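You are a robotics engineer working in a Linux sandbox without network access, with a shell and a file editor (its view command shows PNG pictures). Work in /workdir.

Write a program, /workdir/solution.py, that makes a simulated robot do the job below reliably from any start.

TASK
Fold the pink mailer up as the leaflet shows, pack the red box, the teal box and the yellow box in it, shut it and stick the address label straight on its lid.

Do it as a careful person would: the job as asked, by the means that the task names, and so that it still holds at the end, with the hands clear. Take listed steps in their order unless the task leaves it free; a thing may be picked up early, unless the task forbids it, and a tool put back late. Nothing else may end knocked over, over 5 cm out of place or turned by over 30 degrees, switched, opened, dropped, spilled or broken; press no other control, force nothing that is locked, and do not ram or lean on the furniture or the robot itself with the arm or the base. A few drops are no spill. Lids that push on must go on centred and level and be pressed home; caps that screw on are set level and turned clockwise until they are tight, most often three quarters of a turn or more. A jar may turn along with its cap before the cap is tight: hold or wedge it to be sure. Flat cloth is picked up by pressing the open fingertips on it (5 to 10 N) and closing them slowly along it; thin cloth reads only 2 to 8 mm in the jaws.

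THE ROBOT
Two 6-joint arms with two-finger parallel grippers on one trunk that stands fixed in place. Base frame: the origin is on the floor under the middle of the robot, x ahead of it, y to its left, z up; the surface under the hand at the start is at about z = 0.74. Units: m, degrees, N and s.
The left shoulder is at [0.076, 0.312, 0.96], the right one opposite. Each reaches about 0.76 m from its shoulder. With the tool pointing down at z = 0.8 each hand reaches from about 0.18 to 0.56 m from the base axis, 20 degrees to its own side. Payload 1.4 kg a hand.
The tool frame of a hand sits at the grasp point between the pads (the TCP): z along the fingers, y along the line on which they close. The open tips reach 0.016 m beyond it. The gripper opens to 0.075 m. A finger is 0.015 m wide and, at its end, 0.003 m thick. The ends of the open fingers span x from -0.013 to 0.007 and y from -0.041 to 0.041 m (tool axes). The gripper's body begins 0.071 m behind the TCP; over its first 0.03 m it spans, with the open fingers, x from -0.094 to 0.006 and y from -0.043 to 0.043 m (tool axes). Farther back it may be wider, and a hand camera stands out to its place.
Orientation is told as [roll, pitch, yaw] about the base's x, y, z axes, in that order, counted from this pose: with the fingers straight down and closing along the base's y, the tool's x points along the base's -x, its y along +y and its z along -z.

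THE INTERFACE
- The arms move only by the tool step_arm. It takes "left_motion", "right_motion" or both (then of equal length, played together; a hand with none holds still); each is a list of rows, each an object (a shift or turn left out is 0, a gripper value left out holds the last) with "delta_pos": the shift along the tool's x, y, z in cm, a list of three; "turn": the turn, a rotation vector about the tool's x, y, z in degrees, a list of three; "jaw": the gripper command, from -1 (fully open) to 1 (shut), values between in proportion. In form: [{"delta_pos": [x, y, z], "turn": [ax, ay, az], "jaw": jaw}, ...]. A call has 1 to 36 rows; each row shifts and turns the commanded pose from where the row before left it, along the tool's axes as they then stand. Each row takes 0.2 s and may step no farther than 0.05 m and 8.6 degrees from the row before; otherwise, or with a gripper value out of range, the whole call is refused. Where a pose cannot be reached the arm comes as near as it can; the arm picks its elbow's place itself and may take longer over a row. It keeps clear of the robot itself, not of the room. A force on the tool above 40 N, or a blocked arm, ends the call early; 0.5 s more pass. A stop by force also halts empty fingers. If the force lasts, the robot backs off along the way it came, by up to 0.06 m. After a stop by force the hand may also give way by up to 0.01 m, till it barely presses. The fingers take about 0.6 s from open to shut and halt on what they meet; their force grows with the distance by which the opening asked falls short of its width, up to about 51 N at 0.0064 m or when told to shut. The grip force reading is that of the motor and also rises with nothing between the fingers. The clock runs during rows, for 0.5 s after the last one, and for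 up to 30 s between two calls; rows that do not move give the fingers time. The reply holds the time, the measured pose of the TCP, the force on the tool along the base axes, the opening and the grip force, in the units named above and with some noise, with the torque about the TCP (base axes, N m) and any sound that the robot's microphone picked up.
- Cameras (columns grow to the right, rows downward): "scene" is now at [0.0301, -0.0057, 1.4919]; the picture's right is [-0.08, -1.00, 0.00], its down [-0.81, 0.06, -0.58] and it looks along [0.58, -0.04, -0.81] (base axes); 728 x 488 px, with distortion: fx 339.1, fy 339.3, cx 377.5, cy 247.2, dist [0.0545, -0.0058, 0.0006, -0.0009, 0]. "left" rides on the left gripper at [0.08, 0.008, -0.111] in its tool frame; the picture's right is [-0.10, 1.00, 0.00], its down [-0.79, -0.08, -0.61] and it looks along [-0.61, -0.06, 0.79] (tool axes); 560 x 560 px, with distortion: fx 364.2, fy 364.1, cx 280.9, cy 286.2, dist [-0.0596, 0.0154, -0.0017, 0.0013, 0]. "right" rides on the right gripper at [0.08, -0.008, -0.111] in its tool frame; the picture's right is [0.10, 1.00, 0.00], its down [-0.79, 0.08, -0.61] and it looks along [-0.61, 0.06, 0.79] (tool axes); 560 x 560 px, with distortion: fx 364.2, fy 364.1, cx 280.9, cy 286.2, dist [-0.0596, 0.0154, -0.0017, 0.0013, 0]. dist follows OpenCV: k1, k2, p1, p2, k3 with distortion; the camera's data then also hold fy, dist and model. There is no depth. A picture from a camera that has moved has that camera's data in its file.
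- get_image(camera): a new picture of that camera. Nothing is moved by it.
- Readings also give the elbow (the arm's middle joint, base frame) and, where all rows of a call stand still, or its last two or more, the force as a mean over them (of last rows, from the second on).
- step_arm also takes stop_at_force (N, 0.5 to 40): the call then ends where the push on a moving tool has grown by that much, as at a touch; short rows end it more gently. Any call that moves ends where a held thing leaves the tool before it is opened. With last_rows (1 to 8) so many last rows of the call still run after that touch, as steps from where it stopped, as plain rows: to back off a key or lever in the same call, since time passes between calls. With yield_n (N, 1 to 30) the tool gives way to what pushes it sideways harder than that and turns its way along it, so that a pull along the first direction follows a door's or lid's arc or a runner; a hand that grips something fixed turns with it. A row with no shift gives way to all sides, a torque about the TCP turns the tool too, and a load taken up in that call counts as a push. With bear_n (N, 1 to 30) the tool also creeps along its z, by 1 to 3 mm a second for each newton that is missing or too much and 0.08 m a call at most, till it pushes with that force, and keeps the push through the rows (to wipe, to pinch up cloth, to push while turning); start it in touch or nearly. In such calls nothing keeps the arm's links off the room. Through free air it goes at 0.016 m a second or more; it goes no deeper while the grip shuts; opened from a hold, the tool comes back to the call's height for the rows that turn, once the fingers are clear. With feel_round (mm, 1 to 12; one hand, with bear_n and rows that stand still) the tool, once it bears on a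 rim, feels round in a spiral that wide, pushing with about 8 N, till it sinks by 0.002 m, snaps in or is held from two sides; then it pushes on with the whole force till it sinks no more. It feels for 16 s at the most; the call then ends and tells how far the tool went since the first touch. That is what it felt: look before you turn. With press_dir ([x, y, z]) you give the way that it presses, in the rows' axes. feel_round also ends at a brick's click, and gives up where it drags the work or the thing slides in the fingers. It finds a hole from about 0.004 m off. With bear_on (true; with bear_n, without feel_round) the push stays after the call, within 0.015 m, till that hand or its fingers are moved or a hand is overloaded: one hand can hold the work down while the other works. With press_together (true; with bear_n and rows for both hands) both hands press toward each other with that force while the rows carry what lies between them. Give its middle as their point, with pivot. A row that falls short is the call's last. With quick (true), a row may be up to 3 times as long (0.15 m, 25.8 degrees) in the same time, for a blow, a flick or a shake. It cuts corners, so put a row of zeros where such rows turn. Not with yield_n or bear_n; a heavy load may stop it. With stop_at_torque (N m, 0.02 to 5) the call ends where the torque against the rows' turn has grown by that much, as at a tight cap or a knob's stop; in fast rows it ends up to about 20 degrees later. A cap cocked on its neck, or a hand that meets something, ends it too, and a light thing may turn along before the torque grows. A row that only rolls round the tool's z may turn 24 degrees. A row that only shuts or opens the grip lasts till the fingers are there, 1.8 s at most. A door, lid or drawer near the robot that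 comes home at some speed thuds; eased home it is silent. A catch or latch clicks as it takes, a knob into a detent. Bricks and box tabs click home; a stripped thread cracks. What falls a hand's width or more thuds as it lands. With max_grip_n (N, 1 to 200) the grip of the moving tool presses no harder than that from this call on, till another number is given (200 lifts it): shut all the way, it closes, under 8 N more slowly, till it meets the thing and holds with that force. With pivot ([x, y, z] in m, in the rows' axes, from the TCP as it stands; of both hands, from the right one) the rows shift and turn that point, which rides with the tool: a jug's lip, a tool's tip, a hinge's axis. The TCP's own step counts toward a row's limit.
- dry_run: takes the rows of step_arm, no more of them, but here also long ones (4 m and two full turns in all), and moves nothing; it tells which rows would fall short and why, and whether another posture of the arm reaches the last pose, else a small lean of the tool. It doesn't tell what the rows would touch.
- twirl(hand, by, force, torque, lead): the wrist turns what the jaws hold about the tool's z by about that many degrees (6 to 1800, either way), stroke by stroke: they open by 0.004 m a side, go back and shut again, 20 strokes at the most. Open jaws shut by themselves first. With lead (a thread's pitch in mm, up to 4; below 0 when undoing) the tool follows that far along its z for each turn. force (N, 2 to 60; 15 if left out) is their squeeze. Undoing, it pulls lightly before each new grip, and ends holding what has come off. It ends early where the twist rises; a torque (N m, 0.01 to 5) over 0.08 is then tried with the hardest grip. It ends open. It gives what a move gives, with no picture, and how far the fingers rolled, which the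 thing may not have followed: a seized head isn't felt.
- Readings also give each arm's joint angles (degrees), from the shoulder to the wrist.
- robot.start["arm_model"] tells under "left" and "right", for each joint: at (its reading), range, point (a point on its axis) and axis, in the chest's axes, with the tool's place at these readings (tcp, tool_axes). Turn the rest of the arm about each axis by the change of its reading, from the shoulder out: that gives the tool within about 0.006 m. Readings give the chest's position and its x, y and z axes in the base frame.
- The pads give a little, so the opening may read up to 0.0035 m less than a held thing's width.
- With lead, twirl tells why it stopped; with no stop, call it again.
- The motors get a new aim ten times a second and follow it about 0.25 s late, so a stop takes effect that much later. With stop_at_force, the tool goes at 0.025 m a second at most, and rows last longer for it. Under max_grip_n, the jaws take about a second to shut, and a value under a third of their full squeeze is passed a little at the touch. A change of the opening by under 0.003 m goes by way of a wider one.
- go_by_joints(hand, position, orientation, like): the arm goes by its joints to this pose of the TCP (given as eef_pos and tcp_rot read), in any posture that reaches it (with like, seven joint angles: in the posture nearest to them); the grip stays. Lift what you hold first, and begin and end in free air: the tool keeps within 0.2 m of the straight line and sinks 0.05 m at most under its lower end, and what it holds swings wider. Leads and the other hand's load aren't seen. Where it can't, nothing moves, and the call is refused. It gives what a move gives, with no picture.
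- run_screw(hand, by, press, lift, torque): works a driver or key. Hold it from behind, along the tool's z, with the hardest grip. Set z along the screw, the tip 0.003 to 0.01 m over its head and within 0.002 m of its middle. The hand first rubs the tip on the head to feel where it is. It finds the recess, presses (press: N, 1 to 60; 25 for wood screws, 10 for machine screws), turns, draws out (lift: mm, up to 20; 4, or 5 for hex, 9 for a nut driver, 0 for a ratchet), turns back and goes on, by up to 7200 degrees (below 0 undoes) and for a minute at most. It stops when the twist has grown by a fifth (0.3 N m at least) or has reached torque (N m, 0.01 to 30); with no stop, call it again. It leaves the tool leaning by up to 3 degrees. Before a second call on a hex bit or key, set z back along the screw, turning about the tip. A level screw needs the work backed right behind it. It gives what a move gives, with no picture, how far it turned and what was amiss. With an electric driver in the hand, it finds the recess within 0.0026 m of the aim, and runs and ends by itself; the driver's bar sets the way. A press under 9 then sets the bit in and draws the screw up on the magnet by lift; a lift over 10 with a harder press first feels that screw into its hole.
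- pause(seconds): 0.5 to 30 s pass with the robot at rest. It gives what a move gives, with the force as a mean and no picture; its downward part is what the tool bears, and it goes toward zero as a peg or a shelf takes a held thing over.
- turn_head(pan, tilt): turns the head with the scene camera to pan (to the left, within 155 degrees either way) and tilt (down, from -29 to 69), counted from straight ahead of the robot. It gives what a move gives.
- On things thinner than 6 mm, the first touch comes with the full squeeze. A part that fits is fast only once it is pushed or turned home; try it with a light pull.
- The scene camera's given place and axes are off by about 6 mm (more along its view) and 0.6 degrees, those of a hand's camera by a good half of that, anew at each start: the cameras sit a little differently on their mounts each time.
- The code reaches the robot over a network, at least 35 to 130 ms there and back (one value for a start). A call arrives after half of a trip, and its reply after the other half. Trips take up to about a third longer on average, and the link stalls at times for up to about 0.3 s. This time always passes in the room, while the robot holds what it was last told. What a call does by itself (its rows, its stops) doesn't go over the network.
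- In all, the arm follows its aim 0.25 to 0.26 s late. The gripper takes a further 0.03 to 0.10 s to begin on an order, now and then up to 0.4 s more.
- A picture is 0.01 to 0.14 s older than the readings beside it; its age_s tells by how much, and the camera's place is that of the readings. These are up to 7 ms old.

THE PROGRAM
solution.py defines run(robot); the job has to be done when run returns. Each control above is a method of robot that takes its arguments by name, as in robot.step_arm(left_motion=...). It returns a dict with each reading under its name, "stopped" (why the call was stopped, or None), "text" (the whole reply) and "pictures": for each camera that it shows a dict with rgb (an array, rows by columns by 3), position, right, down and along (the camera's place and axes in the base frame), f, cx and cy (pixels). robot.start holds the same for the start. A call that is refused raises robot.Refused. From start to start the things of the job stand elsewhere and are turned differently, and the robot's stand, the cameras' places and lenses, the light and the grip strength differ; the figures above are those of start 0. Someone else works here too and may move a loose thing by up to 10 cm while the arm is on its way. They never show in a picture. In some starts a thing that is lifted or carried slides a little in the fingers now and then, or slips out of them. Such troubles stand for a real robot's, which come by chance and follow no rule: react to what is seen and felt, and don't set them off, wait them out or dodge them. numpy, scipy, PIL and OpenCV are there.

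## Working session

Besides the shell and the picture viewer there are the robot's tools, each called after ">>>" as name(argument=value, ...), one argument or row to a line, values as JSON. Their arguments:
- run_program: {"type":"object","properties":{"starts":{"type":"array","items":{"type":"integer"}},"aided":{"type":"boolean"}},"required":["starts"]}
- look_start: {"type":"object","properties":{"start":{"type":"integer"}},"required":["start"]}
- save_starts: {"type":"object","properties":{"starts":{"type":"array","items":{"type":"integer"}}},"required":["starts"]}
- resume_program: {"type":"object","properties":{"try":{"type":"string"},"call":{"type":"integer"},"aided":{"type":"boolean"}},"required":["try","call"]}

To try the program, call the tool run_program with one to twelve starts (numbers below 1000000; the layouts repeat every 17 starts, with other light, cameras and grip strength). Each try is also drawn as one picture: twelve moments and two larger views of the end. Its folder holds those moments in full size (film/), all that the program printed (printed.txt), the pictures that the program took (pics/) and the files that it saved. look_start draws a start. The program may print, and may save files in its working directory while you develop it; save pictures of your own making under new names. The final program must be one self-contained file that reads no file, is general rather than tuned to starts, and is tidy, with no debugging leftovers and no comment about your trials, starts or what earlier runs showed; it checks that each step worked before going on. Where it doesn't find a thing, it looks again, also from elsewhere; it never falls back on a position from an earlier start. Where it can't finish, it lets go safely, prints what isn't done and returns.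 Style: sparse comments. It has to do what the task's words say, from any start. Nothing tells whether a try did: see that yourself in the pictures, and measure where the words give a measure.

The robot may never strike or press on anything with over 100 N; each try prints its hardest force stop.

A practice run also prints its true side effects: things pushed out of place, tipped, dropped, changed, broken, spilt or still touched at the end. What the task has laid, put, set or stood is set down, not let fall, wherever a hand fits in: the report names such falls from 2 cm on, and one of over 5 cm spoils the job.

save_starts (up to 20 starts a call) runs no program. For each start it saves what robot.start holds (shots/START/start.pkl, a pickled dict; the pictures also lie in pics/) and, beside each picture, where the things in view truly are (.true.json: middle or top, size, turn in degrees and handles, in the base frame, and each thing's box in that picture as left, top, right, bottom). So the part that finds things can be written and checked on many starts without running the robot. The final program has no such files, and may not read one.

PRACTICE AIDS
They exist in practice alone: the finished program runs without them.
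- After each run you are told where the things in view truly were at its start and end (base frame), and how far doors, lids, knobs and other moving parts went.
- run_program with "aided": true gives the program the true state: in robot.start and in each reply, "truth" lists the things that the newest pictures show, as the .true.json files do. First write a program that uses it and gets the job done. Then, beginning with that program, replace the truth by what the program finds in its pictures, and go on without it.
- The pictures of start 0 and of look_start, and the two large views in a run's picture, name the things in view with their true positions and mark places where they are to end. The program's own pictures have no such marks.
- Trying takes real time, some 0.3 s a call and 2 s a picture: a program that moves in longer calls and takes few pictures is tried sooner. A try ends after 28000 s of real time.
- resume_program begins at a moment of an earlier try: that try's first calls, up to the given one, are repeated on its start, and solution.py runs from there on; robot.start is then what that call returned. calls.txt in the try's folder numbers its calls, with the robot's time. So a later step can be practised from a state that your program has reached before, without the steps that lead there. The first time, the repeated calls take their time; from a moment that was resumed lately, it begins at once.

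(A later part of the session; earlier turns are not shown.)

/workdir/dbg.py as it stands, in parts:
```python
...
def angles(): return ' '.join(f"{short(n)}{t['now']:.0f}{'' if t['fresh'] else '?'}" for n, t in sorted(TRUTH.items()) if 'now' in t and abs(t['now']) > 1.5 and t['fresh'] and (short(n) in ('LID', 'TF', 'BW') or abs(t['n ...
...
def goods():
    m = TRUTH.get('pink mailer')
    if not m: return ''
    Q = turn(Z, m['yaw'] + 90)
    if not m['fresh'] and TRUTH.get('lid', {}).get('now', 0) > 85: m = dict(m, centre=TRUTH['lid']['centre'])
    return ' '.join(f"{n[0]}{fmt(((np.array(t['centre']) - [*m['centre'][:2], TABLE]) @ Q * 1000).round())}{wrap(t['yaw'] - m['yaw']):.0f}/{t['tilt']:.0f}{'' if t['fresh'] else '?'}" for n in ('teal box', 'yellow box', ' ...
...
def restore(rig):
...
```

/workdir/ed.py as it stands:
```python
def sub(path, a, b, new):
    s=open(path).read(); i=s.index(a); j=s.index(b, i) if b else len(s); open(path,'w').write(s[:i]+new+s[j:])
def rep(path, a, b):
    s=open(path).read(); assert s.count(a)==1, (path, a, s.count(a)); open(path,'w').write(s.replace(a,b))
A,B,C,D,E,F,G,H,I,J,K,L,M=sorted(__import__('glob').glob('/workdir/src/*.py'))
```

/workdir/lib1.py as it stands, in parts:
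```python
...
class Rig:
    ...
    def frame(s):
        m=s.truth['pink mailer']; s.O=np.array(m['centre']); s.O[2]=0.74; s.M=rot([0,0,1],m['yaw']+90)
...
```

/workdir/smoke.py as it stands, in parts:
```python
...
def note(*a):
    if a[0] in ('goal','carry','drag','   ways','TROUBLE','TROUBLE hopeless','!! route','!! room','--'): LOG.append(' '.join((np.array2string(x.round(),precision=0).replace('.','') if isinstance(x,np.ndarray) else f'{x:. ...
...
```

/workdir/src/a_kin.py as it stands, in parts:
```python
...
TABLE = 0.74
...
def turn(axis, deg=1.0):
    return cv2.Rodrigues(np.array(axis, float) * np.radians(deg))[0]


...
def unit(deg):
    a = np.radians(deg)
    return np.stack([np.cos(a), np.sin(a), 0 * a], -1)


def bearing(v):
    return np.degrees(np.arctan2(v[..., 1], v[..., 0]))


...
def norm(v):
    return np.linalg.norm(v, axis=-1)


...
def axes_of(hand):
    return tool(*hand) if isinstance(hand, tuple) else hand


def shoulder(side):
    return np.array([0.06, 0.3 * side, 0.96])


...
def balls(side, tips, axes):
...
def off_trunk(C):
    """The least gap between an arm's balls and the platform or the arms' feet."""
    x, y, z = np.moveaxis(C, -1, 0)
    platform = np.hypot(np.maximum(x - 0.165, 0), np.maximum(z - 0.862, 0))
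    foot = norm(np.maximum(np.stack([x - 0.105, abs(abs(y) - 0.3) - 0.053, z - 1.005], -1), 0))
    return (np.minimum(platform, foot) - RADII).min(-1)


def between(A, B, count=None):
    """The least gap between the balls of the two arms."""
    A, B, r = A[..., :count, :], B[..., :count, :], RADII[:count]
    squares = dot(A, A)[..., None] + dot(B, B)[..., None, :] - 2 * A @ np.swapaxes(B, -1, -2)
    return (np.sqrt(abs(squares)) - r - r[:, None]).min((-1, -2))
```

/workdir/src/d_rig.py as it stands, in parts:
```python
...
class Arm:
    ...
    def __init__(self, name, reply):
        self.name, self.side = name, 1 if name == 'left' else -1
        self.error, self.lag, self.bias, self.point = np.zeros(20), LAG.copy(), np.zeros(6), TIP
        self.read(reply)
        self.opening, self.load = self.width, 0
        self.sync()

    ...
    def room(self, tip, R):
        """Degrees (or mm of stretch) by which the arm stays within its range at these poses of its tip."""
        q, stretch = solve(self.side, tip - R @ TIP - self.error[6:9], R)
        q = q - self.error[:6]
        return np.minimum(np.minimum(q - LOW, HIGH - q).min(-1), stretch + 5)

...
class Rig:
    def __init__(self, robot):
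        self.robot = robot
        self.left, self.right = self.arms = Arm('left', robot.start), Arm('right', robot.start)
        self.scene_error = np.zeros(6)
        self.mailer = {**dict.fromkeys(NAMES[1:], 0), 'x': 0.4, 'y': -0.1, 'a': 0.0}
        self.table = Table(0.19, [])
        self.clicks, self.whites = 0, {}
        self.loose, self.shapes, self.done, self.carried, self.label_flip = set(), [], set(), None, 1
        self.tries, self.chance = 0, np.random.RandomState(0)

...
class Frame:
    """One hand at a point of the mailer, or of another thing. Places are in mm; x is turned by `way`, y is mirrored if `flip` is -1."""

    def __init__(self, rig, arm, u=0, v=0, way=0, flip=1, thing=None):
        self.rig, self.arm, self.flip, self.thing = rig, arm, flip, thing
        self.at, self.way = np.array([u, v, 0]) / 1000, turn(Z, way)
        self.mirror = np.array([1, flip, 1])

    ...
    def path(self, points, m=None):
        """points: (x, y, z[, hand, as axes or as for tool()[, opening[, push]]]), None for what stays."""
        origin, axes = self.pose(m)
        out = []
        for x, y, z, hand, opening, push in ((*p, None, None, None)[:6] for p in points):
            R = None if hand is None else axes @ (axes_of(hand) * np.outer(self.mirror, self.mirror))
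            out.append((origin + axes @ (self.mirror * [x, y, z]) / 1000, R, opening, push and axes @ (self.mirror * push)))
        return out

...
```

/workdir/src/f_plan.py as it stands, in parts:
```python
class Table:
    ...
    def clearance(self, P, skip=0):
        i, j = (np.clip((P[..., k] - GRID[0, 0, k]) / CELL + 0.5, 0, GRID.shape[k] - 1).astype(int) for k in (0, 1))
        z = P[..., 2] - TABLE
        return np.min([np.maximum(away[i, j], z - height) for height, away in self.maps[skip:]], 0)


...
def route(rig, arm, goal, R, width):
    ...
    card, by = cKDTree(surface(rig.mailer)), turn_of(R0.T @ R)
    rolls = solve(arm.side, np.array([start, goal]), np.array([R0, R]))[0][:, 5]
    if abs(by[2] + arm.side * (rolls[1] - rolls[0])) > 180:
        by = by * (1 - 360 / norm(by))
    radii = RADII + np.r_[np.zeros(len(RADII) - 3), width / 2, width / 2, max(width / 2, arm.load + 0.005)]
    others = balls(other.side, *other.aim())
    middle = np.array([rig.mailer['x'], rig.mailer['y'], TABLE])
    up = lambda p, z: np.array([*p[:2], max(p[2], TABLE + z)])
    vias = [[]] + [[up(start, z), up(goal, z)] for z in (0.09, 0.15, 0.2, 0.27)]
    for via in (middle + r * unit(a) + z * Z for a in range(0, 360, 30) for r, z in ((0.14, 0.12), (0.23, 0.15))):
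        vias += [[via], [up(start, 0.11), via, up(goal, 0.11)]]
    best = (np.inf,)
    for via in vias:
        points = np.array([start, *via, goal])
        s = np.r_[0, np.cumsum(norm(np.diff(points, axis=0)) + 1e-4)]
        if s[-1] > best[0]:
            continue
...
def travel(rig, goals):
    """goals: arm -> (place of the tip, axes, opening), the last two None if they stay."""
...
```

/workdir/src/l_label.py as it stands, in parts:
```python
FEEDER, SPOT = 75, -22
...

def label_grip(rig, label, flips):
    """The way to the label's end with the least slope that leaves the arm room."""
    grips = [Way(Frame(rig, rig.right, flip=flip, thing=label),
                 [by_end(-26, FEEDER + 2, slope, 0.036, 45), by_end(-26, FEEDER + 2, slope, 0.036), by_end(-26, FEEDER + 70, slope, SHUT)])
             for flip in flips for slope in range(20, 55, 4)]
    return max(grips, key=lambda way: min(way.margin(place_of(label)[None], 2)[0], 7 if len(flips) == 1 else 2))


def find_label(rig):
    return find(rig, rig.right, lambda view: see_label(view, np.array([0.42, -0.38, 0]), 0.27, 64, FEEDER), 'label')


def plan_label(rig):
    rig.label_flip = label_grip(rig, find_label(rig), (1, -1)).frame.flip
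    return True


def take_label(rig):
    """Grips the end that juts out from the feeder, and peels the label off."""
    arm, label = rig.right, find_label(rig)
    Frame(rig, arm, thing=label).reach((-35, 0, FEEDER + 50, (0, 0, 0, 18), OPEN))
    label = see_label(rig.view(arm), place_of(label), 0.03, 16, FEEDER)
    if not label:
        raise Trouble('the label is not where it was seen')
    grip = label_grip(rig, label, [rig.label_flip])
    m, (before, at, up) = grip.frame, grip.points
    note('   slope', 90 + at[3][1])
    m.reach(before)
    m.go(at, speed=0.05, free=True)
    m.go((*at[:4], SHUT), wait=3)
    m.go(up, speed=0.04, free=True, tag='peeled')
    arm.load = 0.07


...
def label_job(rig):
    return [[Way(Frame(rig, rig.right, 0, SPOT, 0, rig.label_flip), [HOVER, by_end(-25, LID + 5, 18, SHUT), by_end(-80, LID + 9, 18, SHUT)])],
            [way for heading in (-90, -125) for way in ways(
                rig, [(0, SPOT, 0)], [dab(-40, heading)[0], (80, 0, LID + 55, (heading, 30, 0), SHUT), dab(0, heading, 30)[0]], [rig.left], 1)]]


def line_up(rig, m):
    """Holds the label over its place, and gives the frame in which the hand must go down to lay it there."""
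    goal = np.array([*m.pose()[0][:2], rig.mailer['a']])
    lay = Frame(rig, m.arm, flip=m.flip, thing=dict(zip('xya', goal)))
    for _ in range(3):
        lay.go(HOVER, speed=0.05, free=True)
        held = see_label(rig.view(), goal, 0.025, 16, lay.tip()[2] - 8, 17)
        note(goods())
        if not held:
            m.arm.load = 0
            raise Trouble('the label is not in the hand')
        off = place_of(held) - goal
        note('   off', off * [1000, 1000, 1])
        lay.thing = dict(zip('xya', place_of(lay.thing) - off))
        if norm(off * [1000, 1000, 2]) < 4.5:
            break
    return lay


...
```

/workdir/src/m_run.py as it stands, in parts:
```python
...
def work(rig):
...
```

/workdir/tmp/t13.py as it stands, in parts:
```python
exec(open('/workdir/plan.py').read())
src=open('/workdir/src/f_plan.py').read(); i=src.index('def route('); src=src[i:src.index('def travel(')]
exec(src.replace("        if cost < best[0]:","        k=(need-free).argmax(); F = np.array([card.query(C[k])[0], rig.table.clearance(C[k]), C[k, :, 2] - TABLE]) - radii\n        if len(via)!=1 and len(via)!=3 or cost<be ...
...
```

View /workdir/runs/095_start29/film/11_790s.png

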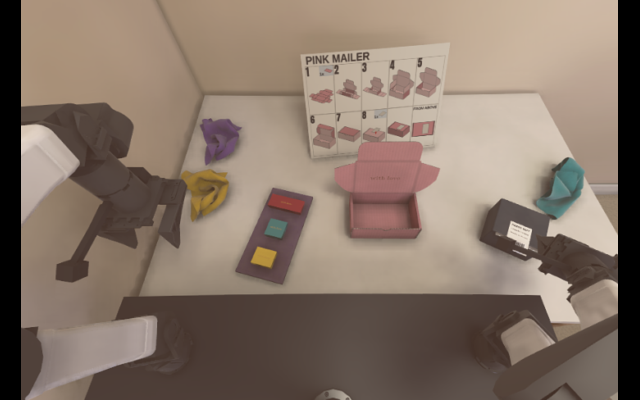

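```bash
cd /workdir && cat > tmp/e11.py <<'E'
import sys; sys.path.insert(0,'/workdir')
from ed import *
rep(A,"platform = np.hypot(np.maximum(x - 0.165, 0), np.maximum(z - 0.862, 0))","platform = norm(np.maximum(np.stack([x - 0.165, abs(y) - 0.462, z - 0.862], -1), 0))")
rep(D,"self.label_flip = set(), [], set(), None, 1","self.label_nod = set(), [], set(), None, 0")
rep(D,"""    def __init__(self, rig, arm, u=0, v=0, way=0, flip=1, thing=None):
        self.rig, self.arm, self.flip, self.thing = rig, arm, flip, thing""","""    def __init__(self, rig, arm, u=0, v=0, way=0, flip=1, thing=None, nod=0):
        self.rig, self.arm, self.flip, self.thing, self.nod = rig, arm, flip, thing, nod""")
rep(D,"axes @ (axes_of(hand) * np.outer(self.mirror, self.mirror))","axes @ (axes_of(hand) * np.outer(self.mirror, self.mirror)) @ turn(Y, -self.nod)")
rep(L,"def label_grip(rig, label, flips):","def label_grip(rig, label, nods):")
rep(L,"Frame(rig, rig.right, flip=flip, thing=label)","Frame(rig, rig.right, thing=label, nod=nod)")
rep(L,"for flip in flips for slope in range(20, 55, 4)]","for nod in nods for slope in range(20, 53, 4)]")
rep(L,"7 if len(flips) == 1 else 2))","7 if len(nods) == 1 else 5))")
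rep(L,"rig.label_flip = label_grip(rig, find_label(rig), (1, -1)).frame.flip","rig.label_nod = label_grip(rig, find_label(rig), (0, -10, -20, 15)).frame.nod")
rep(L,"[rig.label_flip])","[rig.label_nod])")
rep(L,"Frame(rig, rig.right, 0, SPOT, 0, rig.label_flip)","Frame(rig, rig.right, 0, SPOT, nod=rig.label_nod)")
rep(L,"lay = Frame(rig, m.arm, flip=m.flip, thing=dict(zip('xya', goal)))","lay = Frame(rig, m.arm, thing=dict(zip('xya', goal)), nod=m.nod)")
sub(F,"    vias = [[]] +","def travel(",'''    vias = [([], 0)] + [([up(start, z), up(goal, z)], lean) for z, lean in ((0.09, 0), (0.15, 0), (0.2, 0), (0.2, 25), (0.27, 0), (0.25, 30), (0.28, 50))]
    for via in (middle + r * unit(a) + z * Z for a in range(0, 360, 30) for r, z in ((0.14, 0.12), (0.23, 0.15))):
        vias += [([via], 0), ([up(start, 0.11), via, up(goal, 0.11)], 0)]
    across = unit(bearing((start + goal) / 2 - shoulder(arm.side)) - 90)

    def poses(t, s, points, lean):
        tilt = np.interp(t, s, np.r_[0, [lean] * (len(s) - 2), 0])
        turns = [Rot.from_rotvec(v, degrees=True).as_matrix() for v in (tilt[:, None] * across, t[:, None] / s[-1] * by)]
        return np.array([np.interp(t, s, p) for p in points.T]).T, turns[0] @ R0 @ turns[1]
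    best = (np.inf,)
    for via, lean in vias:
        points = np.array([start, *via, goal])
        s = np.r_[0, np.cumsum(norm(np.diff(points, axis=0)) + 1e-4)]
        if s[-1] > best[0]:
            continue
        t = np.linspace(0, s[-1], 30)
        tips, axes = poses(t, s, points, lean)
        C = balls(arm.side, tips, axes)
        free = (np.min([card.query(C)[0], rig.table.clearance(C), C[..., 2] - TABLE], 0) - radii).min(1)
        free = np.min([free, between(C, others) - 0.025, off_trunk(C)], 0)
        need = np.minimum(0.025, np.minimum(free[0] + 0.25 * t, free[-1] + 0.25 * t[::-1]))
        cost = s[-1] + 40 * (need - free).max() + 0.05 * max(0, 3 - arm.room(tips, axes)[1:-1].min()) + lean / 300
        if cost < best[0]:
            best = (cost, s, points, lean); lack = (need - free).max(); k = (need - free).argmax(); F = np.array([card.query(C[k])[0], rig.table.clearance(C[k]), C[k, :, 2] - TABLE]) - radii; dbg = (k, len(via), np.array(np.unravel_index(F.argmin(), F.shape)), F.min() * 1000, free[k] * 1000, free[0] * 1000, free[-1] * 1000)
    s = best[1]
    if lack > 0.01: note('!! route', arm.name, *dbg, lack * 1000)
    return list(zip(*poses(np.union1d(s[1:], [s[-1] / 2] if norm(by) > 150 else []), *best[1:])))


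''')
E
python3 tmp/e11.py && ./mk && (timeout 280 python3 smoke.py v 12 > tmp/s1.txt; timeout 280 python3 smoke.py 13 9 6 0 1 4 5 >> tmp/s1.txt & timeout 280 python3 smoke.py 2 3 7 15 8 10 11 16 > tmp/s2.txt; wait; tail -n 10 tmp/s1.txt; cat tmp/s2.txt)
```

```text
undefined STATE in restore
unused ['ConvexHull', 'Counter', 'LABEL', 'pack', 'sys']
twice {'Rig'}
13:06:58
  find label | 
  shut lid | [335 -60 70] -58 16 29 | carry 25 | !! room left -2 None | ways 0 0 16 | ways 1 0 12 | 
  stick label on | ways 0 0 16 | !! room right -1 None | !! room right 1 None
13 [] calls 359 sim 616 cpu 32 carry 7 drag 2 ['!! room left 0 None']
9 [] calls 334 sim 571 cpu 24 carry 5 drag 1 ['!! room left 0 None']
6 [] calls 357 sim 603 cpu 38 carry 7 drag 2 ['!! room left 0 None']
0 [] calls 345 sim 589 cpu 22 carry 6 drag 2 ['!! room right -7 None']
1 [] calls 344 sim 584 cpu 31 carry 6 drag 1 ['!! room left 0 None']
4 [] calls 349 sim 591 cpu 33 carry 6 drag 2 ['!! room left -1 None', '!! room right -7 None']
5 [] calls 359 sim 624 cpu 31 carry 7 drag 2 ['!! room right -2 None', '!! room left 1 None']
2 [] calls 345 sim 589 cpu 30 carry 6 drag 2 ['!! room left -5 gone', '!! room right -1 None', '!! room right -6 None']
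3 [] calls 383 sim 665 cpu 39 carry 9 drag 2 ['!! room left 0 None']
7 [] calls 359 sim 613 cpu 37 carry 7 drag 2 ['!! room left 0 None']
15 [] calls 351 sim 597 cpu 39 carry 6 drag 2 ['!! room left 0 None']
8 [] calls 357 sim 616 cpu 22 carry 7 drag 2 []
10 [] calls 352 sim 592 cpu 28 carry 8 drag 0 []
11 [] calls 342 sim 577 cpu 25 carry 6 drag 1 ['!! room left 1 None']
16 [] calls 368 sim 627 cpu 35 carry 8 drag 1 ['!! room left 1 None']
```

```bash
cd /workdir && cat > body.py <<'E'
GIVE_UP, EACH = 9, 4
def run(robot):
    rig = Rig(robot); restore(rig)
    left = work(rig)
    print('LEFT', left[:1], angles(), goods() if 'pack the teal box' in rig.done else '')


E
./mk; mkdir -p old; cp -r src old/src_098
```

```text
undefined STATE in restore
unused ['ConvexHull', 'Counter', 'LABEL', 'pack', 'sys']
twice {'Rig'}
13:12:11
```

>>> run_program(
  starts=[25,26,28,31,33,44,46,47,37,41,36,40],
  aided=true,
)

```text
start 25: the program ran to its end; ended at 1014 s after 638 calls; force stops 1, the hardest at 40 N; side effects: none; picture: runs/098_start25/film.png
truly, at the start (base frame, m): pink mailer middle [0.443, -0.156, 0.741], turned -62.0 degrees; red box middle [0.575, 0.201, 0.759], turned -78.0 degrees; pink mailer inside top [0.447, -0.155, 0.742], turned -62.0 degrees; teal box middle [0.492, 0.183, 0.76], turned -78.0 degrees; yellow box middle [0.408, 0.166, 0.759], turned -78.0 degrees; address label middle [0.518, -0.495, 0.815], turned -97.0 degrees; pink mailer front wall middle [0.367, -0.197, 0.741], turned to 0.0 degrees (shut 90.0, open 0.0); pink mailer right front ear middle [0.422, -0.297, 0.741], turned to -0.0 degrees (shut 90.0, open 0.0); pink mailer left front ear middle [0.315, -0.097, 0.741], turned to -0.0 degrees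 (shut 90.0, open 0.0); pink mailer right outer wall middle [0.501, -0.264, 0.741], turned to -0.0 degrees (shut 90.0, open 0.0); pink mailer left inner wall middle [0.354, 0.009, 0.741], turned to 0.0 degrees (shut 90.0, open 0.0); pink mailer left outer wall middle [0.386, -0.049, 0.741], turned to -0.0 degrees (shut 90.0, open 0.0); pink mailer right wall top middle [0.517, -0.293, 0.741], turned to 0.0 degrees (shut 90.0, open 0.0); pink mailer back wall middle [0.52, -0.115, 0.741], turned to -0.0 degrees (shut 90.0, open 0.0); pink mailer left wall top middle [0.37, -0.02, 0.741], turned to 0.0 degrees (shut 90.0, open 0.0); pink mailer right back ear middle [0.572, -0.216, 0.741], turned to 0.0 degrees (shut 90.0, open 0.0)
truly, at the end (base frame, m): address label middle [0.428, -0.015, 0.802], turned -10.0 degrees; pink mailer left wall top middle [0.317, 0.007, 0.803], turned to 90.6 degrees (shut 90.0, open 0.0); purple gift board middle [0.492, 0.183, 0.745], turned -78.0 degrees; pink mailer left outer wall middle [0.315, 0.007, 0.772], turned to 89.6 degrees (shut 90.0, open 0.0); pink mailer left lid wing middle [0.324, 0.005, 0.778], turned to 90.6 degrees (shut 90.0, open 0.0); pink mailer back wall middle [0.415, 0.045, 0.772], turned to 91.2 degrees (shut 90.0, open 0.0); pink mailer lid middle [0.404, -0.01, 0.801], turned to 90.9 degrees (shut 90.0, open 0.0); label feeder middle [0.56, -0.5, 0.777], turned -97.0 degrees
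truly, parts that move: pink mailer front wall turns from 90 (shut) to 0 (open) degrees: 0 at the start, 0 to 143.2 on the way, 89.1 at the end; pink mailer right front ear turns from 90 (shut) to 0 (open) degrees: -0 at the start, -10.2 to 172 on the way, 89.5 at the end; pink mailer left front ear turns from 90 (shut) to 0 (open) degrees: -0 at the start, -10.2 to 172 on the way, 89.5 at the end; pink mailer right outer wall turns from 90 (shut) to 0 (open) degrees: -0 at the start, -0.4 to 90.4 on the way, 89.6 at the end; pink mailer left inner wall turns from 90 (shut) to 0 (open) degrees: 0 at the start, 0 to 105.8 on the way, 88.7 at the end; pink mailer left outer wall turns from 90 (shut) to 0 (open) degrees: -0 at the start, -0.3 to 90.4 on the way, 89.6 at the end; pink mailer right wall top turns from 90 (shut) to 0 (open) degrees: 0 at the start, -0.2 to 103.9 on the way, 88 at the end; pink mailer back wall turns from 90 (shut) to 0 (open) degrees: -0 at the start, -0.2 to 168.2 on the way, 91.2 at the end
LEFT [] BW91 LID91 t[21 -47 12]-1/0? y[34 24 11]0/0? r[-23 4 11]-7/0? a[-1 -25 62]0/2

start 26: the program ran to its end; ended at 624 s after 405 calls; force stops 1, the hardest at 40 N; side effects: none; picture: runs/098_start26/film.png
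truly, at the start (base frame, m): pink mailer middle [0.345, -0.153, 0.741], turned -106.0 degrees; red box middle [0.289, 0.187, 0.759], turned 160.0 degrees; pink mailer inside top [0.349, -0.154, 0.742], turned -106.0 degrees; teal box middle [0.318, 0.267, 0.76], turned 160.0 degrees; yellow box middle [0.347, 0.347, 0.759], turned 160.0 degrees; address label middle [0.392, -0.471, 0.815], turned -122.0 degrees; pink mailer right outer wall middle [0.311, -0.27, 0.741], turned to -0.0 degrees (shut 90.0, open 0.0); pink mailer back wall middle [0.429, -0.178, 0.741], turned to -0.0 degrees (shut 90.0, open 0.0); pink mailer right back ear middle [0.395, -0.286, 0.741], turned to 0.0 degrees (shut 90.0, open 0.0); pink mailer front wall middle [0.262, -0.129, 0.741], turned to 0.0 degrees (shut 90.0, open 0.0); pink mailer right wall top middle [0.302, -0.302, 0.741], turned to 0.0 degrees (shut 90.0, open 0.0); pink mailer right front ear middle [0.231, -0.238, 0.741], turned to -0.0 degrees (shut 90.0, open 0.0); pink mailer right inner wall middle [0.292, -0.334, 0.741], turned to 0.0 degrees (shut 90.0, open 0.0); pink mailer left outer wall middle [0.38, -0.036, 0.741], turned to -0.0 degrees (shut 90.0, open 0.0); pink mailer lid middle [0.511, -0.202, 0.741], turned to -0.0 degrees (shut 90.0, open 0.0); pink mailer left back ear middle [0.459, -0.069, 0.741], turned to 0.0 degrees (shut 90.0, open 0.0)
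truly, at the end (base frame, m): pink mailer middle [0.409, -0.105, 0.741], turned -101.0 degrees; red box middle [0.289, 0.187, 0.759], turned 160.0 degrees; pink mailer inside top [0.413, -0.106, 0.742], turned -101.0 degrees; teal box middle [0.426, -0.153, 0.752], turned 81.0 degrees; yellow box middle [0.442, -0.087, 0.751], turned 79.0 degrees; address label middle [0.392, -0.471, 0.815], turned -122.0 degrees; purple gift board middle [0.318, 0.267, 0.745], turned 160.0 degrees; label feeder middle [0.429, -0.494, 0.777], turned -122.0 degrees; yellow polishing cloth middle [0.54, 0.377, 0.757], its own corners [[0.442, 0.399, 0.741], [0.482, 0.38, 0.742], [0.617, 0.332, 0.741], [0.603, 0.462, 0.741]], 27% lying open; pink mailer right wall top middle [0.392, -0.192, 0.803], turned to 88.2 degrees (shut 90.0, open 0.0); pink mailer right lid wing middle [0.467, -0.224, 0.855], turned to -1.0 degrees (shut 90.0, open 0.0); pink mailer right outer wall middle [0.391, -0.195, 0.772], turned to 89.6 degrees (shut 90.0, open 0.0); pink mailer right inner wall middle [0.392, -0.19, 0.773], turned to 91.5 degrees (shut 90.0, open 0.0); pink mailer right back ear middle [0.424, -0.198, 0.771], turned to 89.5 degrees (shut 90.0, open 0.0); pink mailer left wall top middle [0.425, -0.018, 0.803], turned to 87.9 degrees (shut 90.0, open 0.0); pink mailer left outer wall middle [0.426, -0.016, 0.772], turned to 89.6 degrees (shut 90.0, open 0.0)
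truly, parts that move: pink mailer right outer wall turns from 90 (shut) to 0 (open) degrees: -0 at the start, -0 to 90.4 on the way, 89.6 at the end; pink mailer back wall turns from 90 (shut) to 0 (open) degrees: -0 at the start, -0.2 to 168.4 on the way, 87.7 at the end; pink mailer right back ear turns from 90 (shut) to 0 (open) degrees: 0 at the start, -81.9 to 172 on the way, 89.5 at the end; pink mailer front wall turns from 90 (shut) to 0 (open) degrees: 0 at the start, 0 to 146.1 on the way, 90.2 at the end; pink mailer right wall top turns from 90 (shut) to 0 (open) degrees: 0 at the start, -0.2 to 103.8 on the way, 88.2 at the end; pink mailer right front ear turns from 90 (shut) to 0 (open) degrees: -0 at the start, -14.3 to 172 on the way, 89.5 at the end; pink mailer right inner wall turns from 90 (shut) to 0 (open) degrees: 0 at the start, -0.1 to 103.7 on the way, 91.5 at the end; pink mailer left outer wall turns from 90 (shut) to 0 (open) degrees: -0 at the start, -0.1 to 90.4 on the way, 89.6 at the end
LEFT ['pack the red box']  t[26 -44 12]-178/0 y[29 24 11]-180/0 r[-174 264 19]-99/0 a[53 -363 75]-21/0

start 28: the program ran to its end; ended at 989 s after 618 calls; force stops 2, the hardest at 40 N; side effects: red box was let fall 2 cm into its place; picture: runs/098_start28/film.png
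truly, at the start (base frame, m): pink mailer middle [0.423, 0.003, 0.741], turned -123.0 degrees; red box middle [0.363, 0.278, 0.759], turned 95.0 degrees; pink mailer inside top [0.426, 0.001, 0.742], turned -123.0 degrees; teal box middle [0.447, 0.285, 0.76], turned 95.0 degrees; yellow box middle [0.532, 0.292, 0.759], turned 95.0 degrees; address label middle [0.436, -0.399, 0.815], turned -88.0 degrees; label feeder middle [0.479, -0.398, 0.777], turned -88.0 degrees; pink mailer right inner wall middle [0.319, -0.154, 0.741], turned to 0.0 degrees (shut 90.0, open 0.0); pink mailer right wall top middle [0.337, -0.127, 0.741], turned to 0.0 degrees (shut 90.0, open 0.0); purple gift board middle [0.447, 0.285, 0.745], turned 95.0 degrees; pink mailer right back ear middle [0.432, -0.139, 0.741], turned to 0.0 degrees (shut 90.0, open 0.0); teal display cloth middle [0.605, -0.585, 0.766], its own corners [[0.603, -0.573, 0.741], [0.683, -0.616, 0.741], [0.619, -0.609, 0.793], [0.498, -0.526, 0.741]], 19% lying open; pink mailer right lid wing middle [0.51, -0.181, 0.741], turned to 0.0 degrees (shut 90.0, open 0.0); pink mailer right outer wall middle [0.356, -0.099, 0.741], turned to -0.0 degrees (shut 90.0, open 0.0); yellow polishing cloth middle [0.59, 0.477, 0.757], its own corners [[0.492, 0.499, 0.741], [0.532, 0.48, 0.742], [0.667, 0.432, 0.741], [0.653, 0.562, 0.741]], 27% lying open; pink mailer right front ear middle [0.289, -0.045, 0.741], turned to -0.0 degrees (shut 90.0, open 0.0)
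truly, at the end (base frame, m): pink mailer middle [0.323, -0.132, 0.797], turned -18.0 degrees; red box middle [0.335, -0.07, 0.751], turned 163.0 degrees; teal box middle [0.368, -0.131, 0.767], turned 163.0 degrees; yellow box middle [0.304, -0.112, 0.764], turned 162.0 degrees; address label middle [0.436, -0.399, 0.815], turned -88.0 degrees; purple gift board middle [0.447, 0.285, 0.745], turned 95.0 degrees; label feeder middle [0.479, -0.398, 0.777], turned -88.0 degrees; pink mailer tuck flap middle [0.38, 0.046, 0.768], turned to 62.5 degrees (shut 90.0, open 0.0); pink mailer left lid wing middle [0.259, 0.016, 0.743], turned to 1.3 degrees (shut 90.0, open 0.0); pink mailer left wall top middle [0.257, -0.045, 0.8], turned to 88.1 degrees (shut 90.0, open 0.0); pink mailer front wall middle [0.331, -0.105, 0.854], turned to 90.3 degrees (shut 90.0, open 0.0); pink mailer lid middle [0.36, -0.018, 0.742], turned to 1.1 degrees (shut 90.0, open 0.0); pink mailer left outer wall middle [0.246, -0.074, 0.798], turned to 89.6 degrees (shut 90.0, open 0.0); pink mailer left inner wall middle [0.251, -0.075, 0.798], turned to 91.2 degrees (shut 90.0, open 0.0); yellow polishing cloth middle [0.59, 0.477, 0.757], its own corners [[0.492, 0.499, 0.741], [0.532, 0.48, 0.742], [0.667, 0.432, 0.741], [0.653, 0.562, 0.741]], 27% lying open; pink mailer right inner wall middle [0.414, -0.129, 0.798], turned to 87.3 degrees (shut 90.0, open 0.0)
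truly, parts that move: pink mailer right inner wall turns from 90 (shut) to 0 (open) degrees: 0 at the start, 0 to 107.2 on the way, 87.3 at the end; pink mailer right wall top turns from 90 (shut) to 0 (open) degrees: 0 at the start, -0.1 to 103.8 on the way, 92.6 at the end; pink mailer right back ear turns from 90 (shut) to 0 (open) degrees: 0 at the start, -81.1 to 172 on the way, 89.5 at the end; pink mailer right lid wing turns from 90 (shut) to 0 (open) degrees: 0 at the start, -12.7 to 172 on the way, 72.3 at the end; pink mailer right outer wall turns from 90 (shut) to 0 (open) degrees: -0 at the start, -5.7 to 90.4 on the way, 89.6 at the end; pink mailer right front ear turns from 90 (shut) to 0 (open) degrees: -0 at the start, -20.8 to 172 on the way, 89.5 at the end; pink mailer left front ear turns from 90 (shut) to 0 (open) degrees: -0 at the start, -20.8 to 172 on the way, 89.5 at the end; pink mailer front wall turns from 90 (shut) to 0 (open) degrees: 0 at the start, 0 to 147.2 on the way, 90.3 at the end
LEFT ['shut the lid'] TF62 t[15 -42 27]-179/90 y[13 24 24]-180/90 r[63 8 11]-179/179 a[-219 -190 75]-70/0

start 31: the program ran to its end; ended at 911 s after 590 calls; force stops 1, the hardest at 40 N; side effects: none; picture: runs/098_start31/film.png
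truly, at the start (base frame, m): pink mailer middle [0.376, -0.178, 0.741], turned -88.0 degrees; red box middle [0.366, 0.179, 0.759], turned -167.0 degrees; pink mailer inside top [0.38, -0.178, 0.742], turned -88.0 degrees; teal box middle [0.347, 0.261, 0.76], turned -167.0 degrees; yellow box middle [0.327, 0.344, 0.759], turned -167.0 degrees; address label middle [0.404, -0.51, 0.815], turned -96.0 degrees; pink mailer left inner wall middle [0.368, 0.01, 0.741], turned to 0.0 degrees (shut 90.0, open 0.0); pink mailer left wall top middle [0.369, -0.023, 0.741], turned to 0.0 degrees (shut 90.0, open 0.0); pink mailer front wall middle [0.289, -0.182, 0.741], turned to 0.0 degrees (shut 90.0, open 0.0); pink mailer left outer wall middle [0.37, -0.056, 0.741], turned to -0.0 degrees (shut 90.0, open 0.0); pink mailer left front ear middle [0.286, -0.069, 0.741], turned to -0.0 degrees (shut 90.0, open 0.0); purple gift board middle [0.347, 0.261, 0.745], turned -167.0 degrees; pink mailer right front ear middle [0.295, -0.295, 0.741], turned to -0.0 degrees (shut 90.0, open 0.0); pink mailer left back ear middle [0.456, -0.061, 0.741], turned to 0.0 degrees (shut 90.0, open 0.0); pink mailer back wall middle [0.463, -0.174, 0.741], turned to -0.0 degrees (shut 90.0, open 0.0); pink mailer right outer wall middle [0.381, -0.3, 0.741], turned to -0.0 degrees (shut 90.0, open 0.0)
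truly, at the end (base frame, m): pink mailer middle [0.358, -0.085, 0.741], turned -23.0 degrees; address label middle [0.378, -0.093, 0.811], turned -22.0 degrees; purple gift board middle [0.346, 0.261, 0.745], turned -167.0 degrees; label feeder middle [0.447, -0.515, 0.777], turned -96.0 degrees; pink mailer left wall top middle [0.276, -0.05, 0.803], turned to 88.5 degrees (shut 90.0, open 0.0); pink mailer tuck flap middle [0.337, -0.134, 0.789], turned to 97.3 degrees (shut 90.0, open 0.0); yellow polishing cloth middle [0.59, 0.377, 0.757], its own corners [[0.492, 0.399, 0.741], [0.532, 0.38, 0.742], [0.667, 0.332, 0.741], [0.653, 0.462, 0.741]], 27% lying open; pink mailer front wall middle [0.336, -0.136, 0.772], turned to 89.9 degrees (shut 90.0, open 0.0); pink mailer left lid wing middle [0.28, -0.057, 0.787], turned to 90.4 degrees (shut 90.0, open 0.0); pink mailer left outer wall middle [0.274, -0.05, 0.772], turned to 89.6 degrees (shut 90.0, open 0.0); pink mailer left inner wall middle [0.278, -0.052, 0.773], turned to 90.8 degrees (shut 90.0, open 0.0); pink mailer back wall middle [0.379, -0.033, 0.772], turned to 91.2 degrees (shut 90.0, open 0.0)
truly, parts that move: pink mailer left inner wall turns from 90 (shut) to 0 (open) degrees: 0 at the start, 0 to 97.5 on the way, 90.8 at the end; pink mailer left wall top turns from 90 (shut) to 0 (open) degrees: 0 at the start, -0.1 to 102.3 on the way, 88.5 at the end; pink mailer front wall turns from 90 (shut) to 0 (open) degrees: 0 at the start, 0 to 147 on the way, 89.9 at the end; pink mailer left outer wall turns from 90 (shut) to 0 (open) degrees: -0 at the start, -0 to 90.5 on the way, 89.6 at the end; pink mailer left front ear turns from 90 (shut) to 0 (open) degrees: -0 at the start, -18.7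 to 172 on the way, 89.5 at the end; pink mailer right front ear turns from 90 (shut) to 0 (open) degrees: -0 at the start, -18.7 to 172 on the way, 89.5 at the end; pink mailer left back ear turns from 90 (shut) to 0 (open) degrees: 0 at the start, -79.5 to 172 on the way, 89.5 at the end; pink mailer back wall turns from 90 (shut) to 0 (open) degrees: -0 at the start, -0.2 to 167.6 on the way, 91.2 at the end
LEFT [] BW91 TF97 t[59 -40 12]0/0? y[45 34 11]4/0? r[4 8 11]-174/0? a[0 -22 71]1/7

start 33: the program ran to its end; ended at 1174 s after 742 calls; force stops 3, the hardest at 40 N; side effects: none; picture: runs/098_start33/film.png
truly, at the start (base frame, m): pink mailer middle [0.419, -0.205, 0.741], turned 12.0 degrees; red box middle [0.402, 0.182, 0.759], turned 94.0 degrees; pink mailer inside top [0.418, -0.201, 0.742], turned 12.0 degrees; teal box middle [0.487, 0.187, 0.76], turned 94.0 degrees; yellow box middle [0.572, 0.193, 0.759], turned 94.0 degrees; address label middle [0.387, -0.444, 0.815], turned -104.0 degrees; pink mailer left back ear middle [0.29, -0.145, 0.741], turned to 0.0 degrees (shut 90.0, open 0.0); yellow polishing cloth middle [0.49, 0.377, 0.757], its own corners [[0.392, 0.399, 0.741], [0.432, 0.38, 0.742], [0.567, 0.332, 0.741], [0.553, 0.462, 0.741]], 27% lying open; pink mailer left outer wall middle [0.3, -0.231, 0.741], turned to -0.0 degrees (shut 90.0, open 0.0); pink mailer left wall top middle [0.267, -0.238, 0.741], turned to 0.0 degrees (shut 90.0, open 0.0); pink mailer left lid wing middle [0.279, -0.057, 0.741], turned to 0.0 degrees (shut 90.0, open 0.0); pink mailer left inner wall middle [0.235, -0.245, 0.741], turned to 0.0 degrees (shut 90.0, open 0.0); pink mailer back wall middle [0.4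, -0.12, 0.741], turned to -0.0 degrees (shut 90.0, open 0.0); pink mailer lid middle [0.382, -0.036, 0.741], turned to 0.0 degrees (shut 90.0, open 0.0); pink mailer left front ear middle [0.326, -0.312, 0.741], turned to -0.0 degrees (shut 90.0, open 0.0); pink mailer front wall middle [0.437, -0.29, 0.741], turned to 0.0 degrees (shut 90.0, open 0.0)
truly, at the end (base frame, m): address label middle [0.385, -0.067, 0.802], turned -24.0 degrees; label feeder middle [0.428, -0.455, 0.777], turned -104.0 degrees; yellow polishing cloth middle [0.49, 0.377, 0.757], its own corners [[0.392, 0.399, 0.741], [0.432, 0.38, 0.742], [0.567, 0.332, 0.741], [0.553, 0.462, 0.741]], 27% lying open; purple gift board middle [0.487, 0.187, 0.745], turned 94.0 degrees; pink mailer left wall top middle [0.28, -0.02, 0.803], turned to 88.1 degrees (shut 90.0, open 0.0); pink mailer left outer wall middle [0.278, -0.019, 0.772], turned to 89.6 degrees (shut 90.0, open 0.0); pink mailer left lid wing middle [0.286, -0.023, 0.778], turned to 90.6 degrees (shut 90.0, open 0.0); pink mailer back wall middle [0.383, -0.005, 0.772], turned to 91.1 degrees (shut 90.0, open 0.0); teal display cloth middle [0.505, -0.685, 0.766], its own corners [[0.503, -0.673, 0.741], [0.583, -0.716, 0.741], [0.519, -0.709, 0.793], [0.398, -0.626, 0.741]], 19% lying open; pink mailer front wall middle [0.338, -0.108, 0.772], turned to 89.1 degrees (shut 90.0, open 0.0); pink mailer tuck flap middle [0.339, -0.106, 0.771], turned to 88.5 degrees (shut 90.0, open 0.0)
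truly, parts that move: pink mailer left back ear turns from 90 (shut) to 0 (open) degrees: 0 at the start, -78.7 to 172 on the way, 89.5 at the end; pink mailer left outer wall turns from 90 (shut) to 0 (open) degrees: -0 at the start, -0.2 to 90.4 on the way, 89.6 at the end; pink mailer left wall top turns from 90 (shut) to 0 (open) degrees: 0 at the start, -0.3 to 103.6 on the way, 88.1 at the end; pink mailer left lid wing turns from 90 (shut) to 0 (open) degrees: 0 at the start, 0 to 172.1 on the way, 90.6 at the end; pink mailer left inner wall turns from 90 (shut) to 0 (open) degrees: 0 at the start, -0.2 to 103.7 on the way, 91.3 at the end; pink mailer back wall turns from 90 (shut) to 0 (open) degrees: -0 at the start, -0.2 to 167.5 on the way, 91.1 at the end; pink mailer lid turns from 90 (shut) to 0 (open) degrees: 0 at the start, -49 to 92.3 on the way, 91.1 at the end; pink mailer left front ear turns from 90 (shut) to 0 (open) degrees: -0 at the start, -3.8 to 172 on the way, 89.5 at the end
LEFT ['stick the label on'] BW91 TF88 t[21 -41 12]-90/0? y[30 26 11]-180/0? r[-25 12 11]177/0? a[0 -26 62]0/2

start 44: the program ran to its end; ended at 1154 s after 670 calls; force stops 1, the hardest at 40 N; side effects: gift board was pushed out of place; picture: runs/098_start44/film.png
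truly, at the start (base frame, m): pink mailer middle [0.449, 0.056, 0.741], turned -52.0 degrees; red box middle [0.506, 0.323, 0.761], turned -109.0 degrees; pink mailer inside top [0.452, 0.059, 0.742], turned -52.0 degrees; teal box middle [0.425, 0.351, 0.761], turned -109.0 degrees; yellow box middle [0.345, 0.378, 0.76], turned -109.0 degrees; address label middle [0.462, -0.295, 0.815], turned -72.0 degrees; pink mailer front wall middle [0.381, 0.003, 0.741], turned to 0.0 degrees (shut 90.0, open 0.0); pink mailer left front ear middle [0.312, 0.092, 0.741], turned to 0.0 degrees (shut 90.0, open 0.0); pink mailer left inner wall middle [0.333, 0.204, 0.741], turned to -0.0 degrees (shut 90.0, open 0.0); pink mailer right front ear middle [0.452, -0.085, 0.741], turned to 0.0 degrees (shut 90.0, open 0.0); pink mailer left wall top middle [0.353, 0.178, 0.741], turned to -0.0 degrees (shut 90.0, open 0.0); pink mailer left outer wall middle [0.374, 0.152, 0.741], turned to -0.0 degrees (shut 90.0, open 0.0); pink mailer left back ear middle [0.446, 0.198, 0.741], turned to -0.0 degrees (shut 90.0, open 0.0); purple gift board middle [0.425, 0.351, 0.746], turned -109.0 degrees; pink mailer right outer wall middle [0.525, -0.039, 0.741], turned to 0.0 degrees (shut 90.0, open 0.0); pink mailer right wall top middle [0.545, -0.066, 0.741], turned to 0.0 degrees (shut 90.0, open 0.0)
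truly, at the end (base frame, m): pink mailer middle [0.367, 0.098, 0.741], turned -9.0 degrees; red box middle [0.364, 0.08, 0.751], turned 167.0 degrees; pink mailer inside top [0.367, 0.102, 0.742], turned -9.0 degrees; yellow box middle [0.34, 0.136, 0.751], turned -9.0 degrees; address label middle [0.462, -0.295, 0.815], turned -72.0 degrees; pink mailer left lid wing middle [0.266, 0.14, 0.844], turned to -4.4 degrees (shut 90.0, open 0.0); purple gift board middle [0.345, 0.324, 0.745], turned -141.0 degrees; pink mailer left wall top middle [0.279, 0.112, 0.803], turned to 88.6 degrees (shut 90.0, open 0.0); pink mailer lid middle [0.371, 0.122, 0.842], turned to 50.2 degrees (shut 90.0, open 0.0); pink mailer left outer wall middle [0.277, 0.113, 0.772], turned to 89.6 degrees (shut 90.0, open 0.0); pink mailer back wall middle [0.376, 0.157, 0.772], turned to 84.0 degrees (shut 90.0, open 0.0); pink mailer tuck flap middle [0.36, 0.057, 0.879], turned to 50.5 degrees (shut 90.0, open 0.0); pink mailer front wall middle [0.358, 0.043, 0.772], turned to 91.2 degrees (shut 90.0, open 0.0); pink mailer right outer wall middle [0.457, 0.083, 0.772], turned to 89.6 degrees (shut 90.0, open 0.0); label feeder middle [0.503, -0.282, 0.777], turned -72.0 degrees
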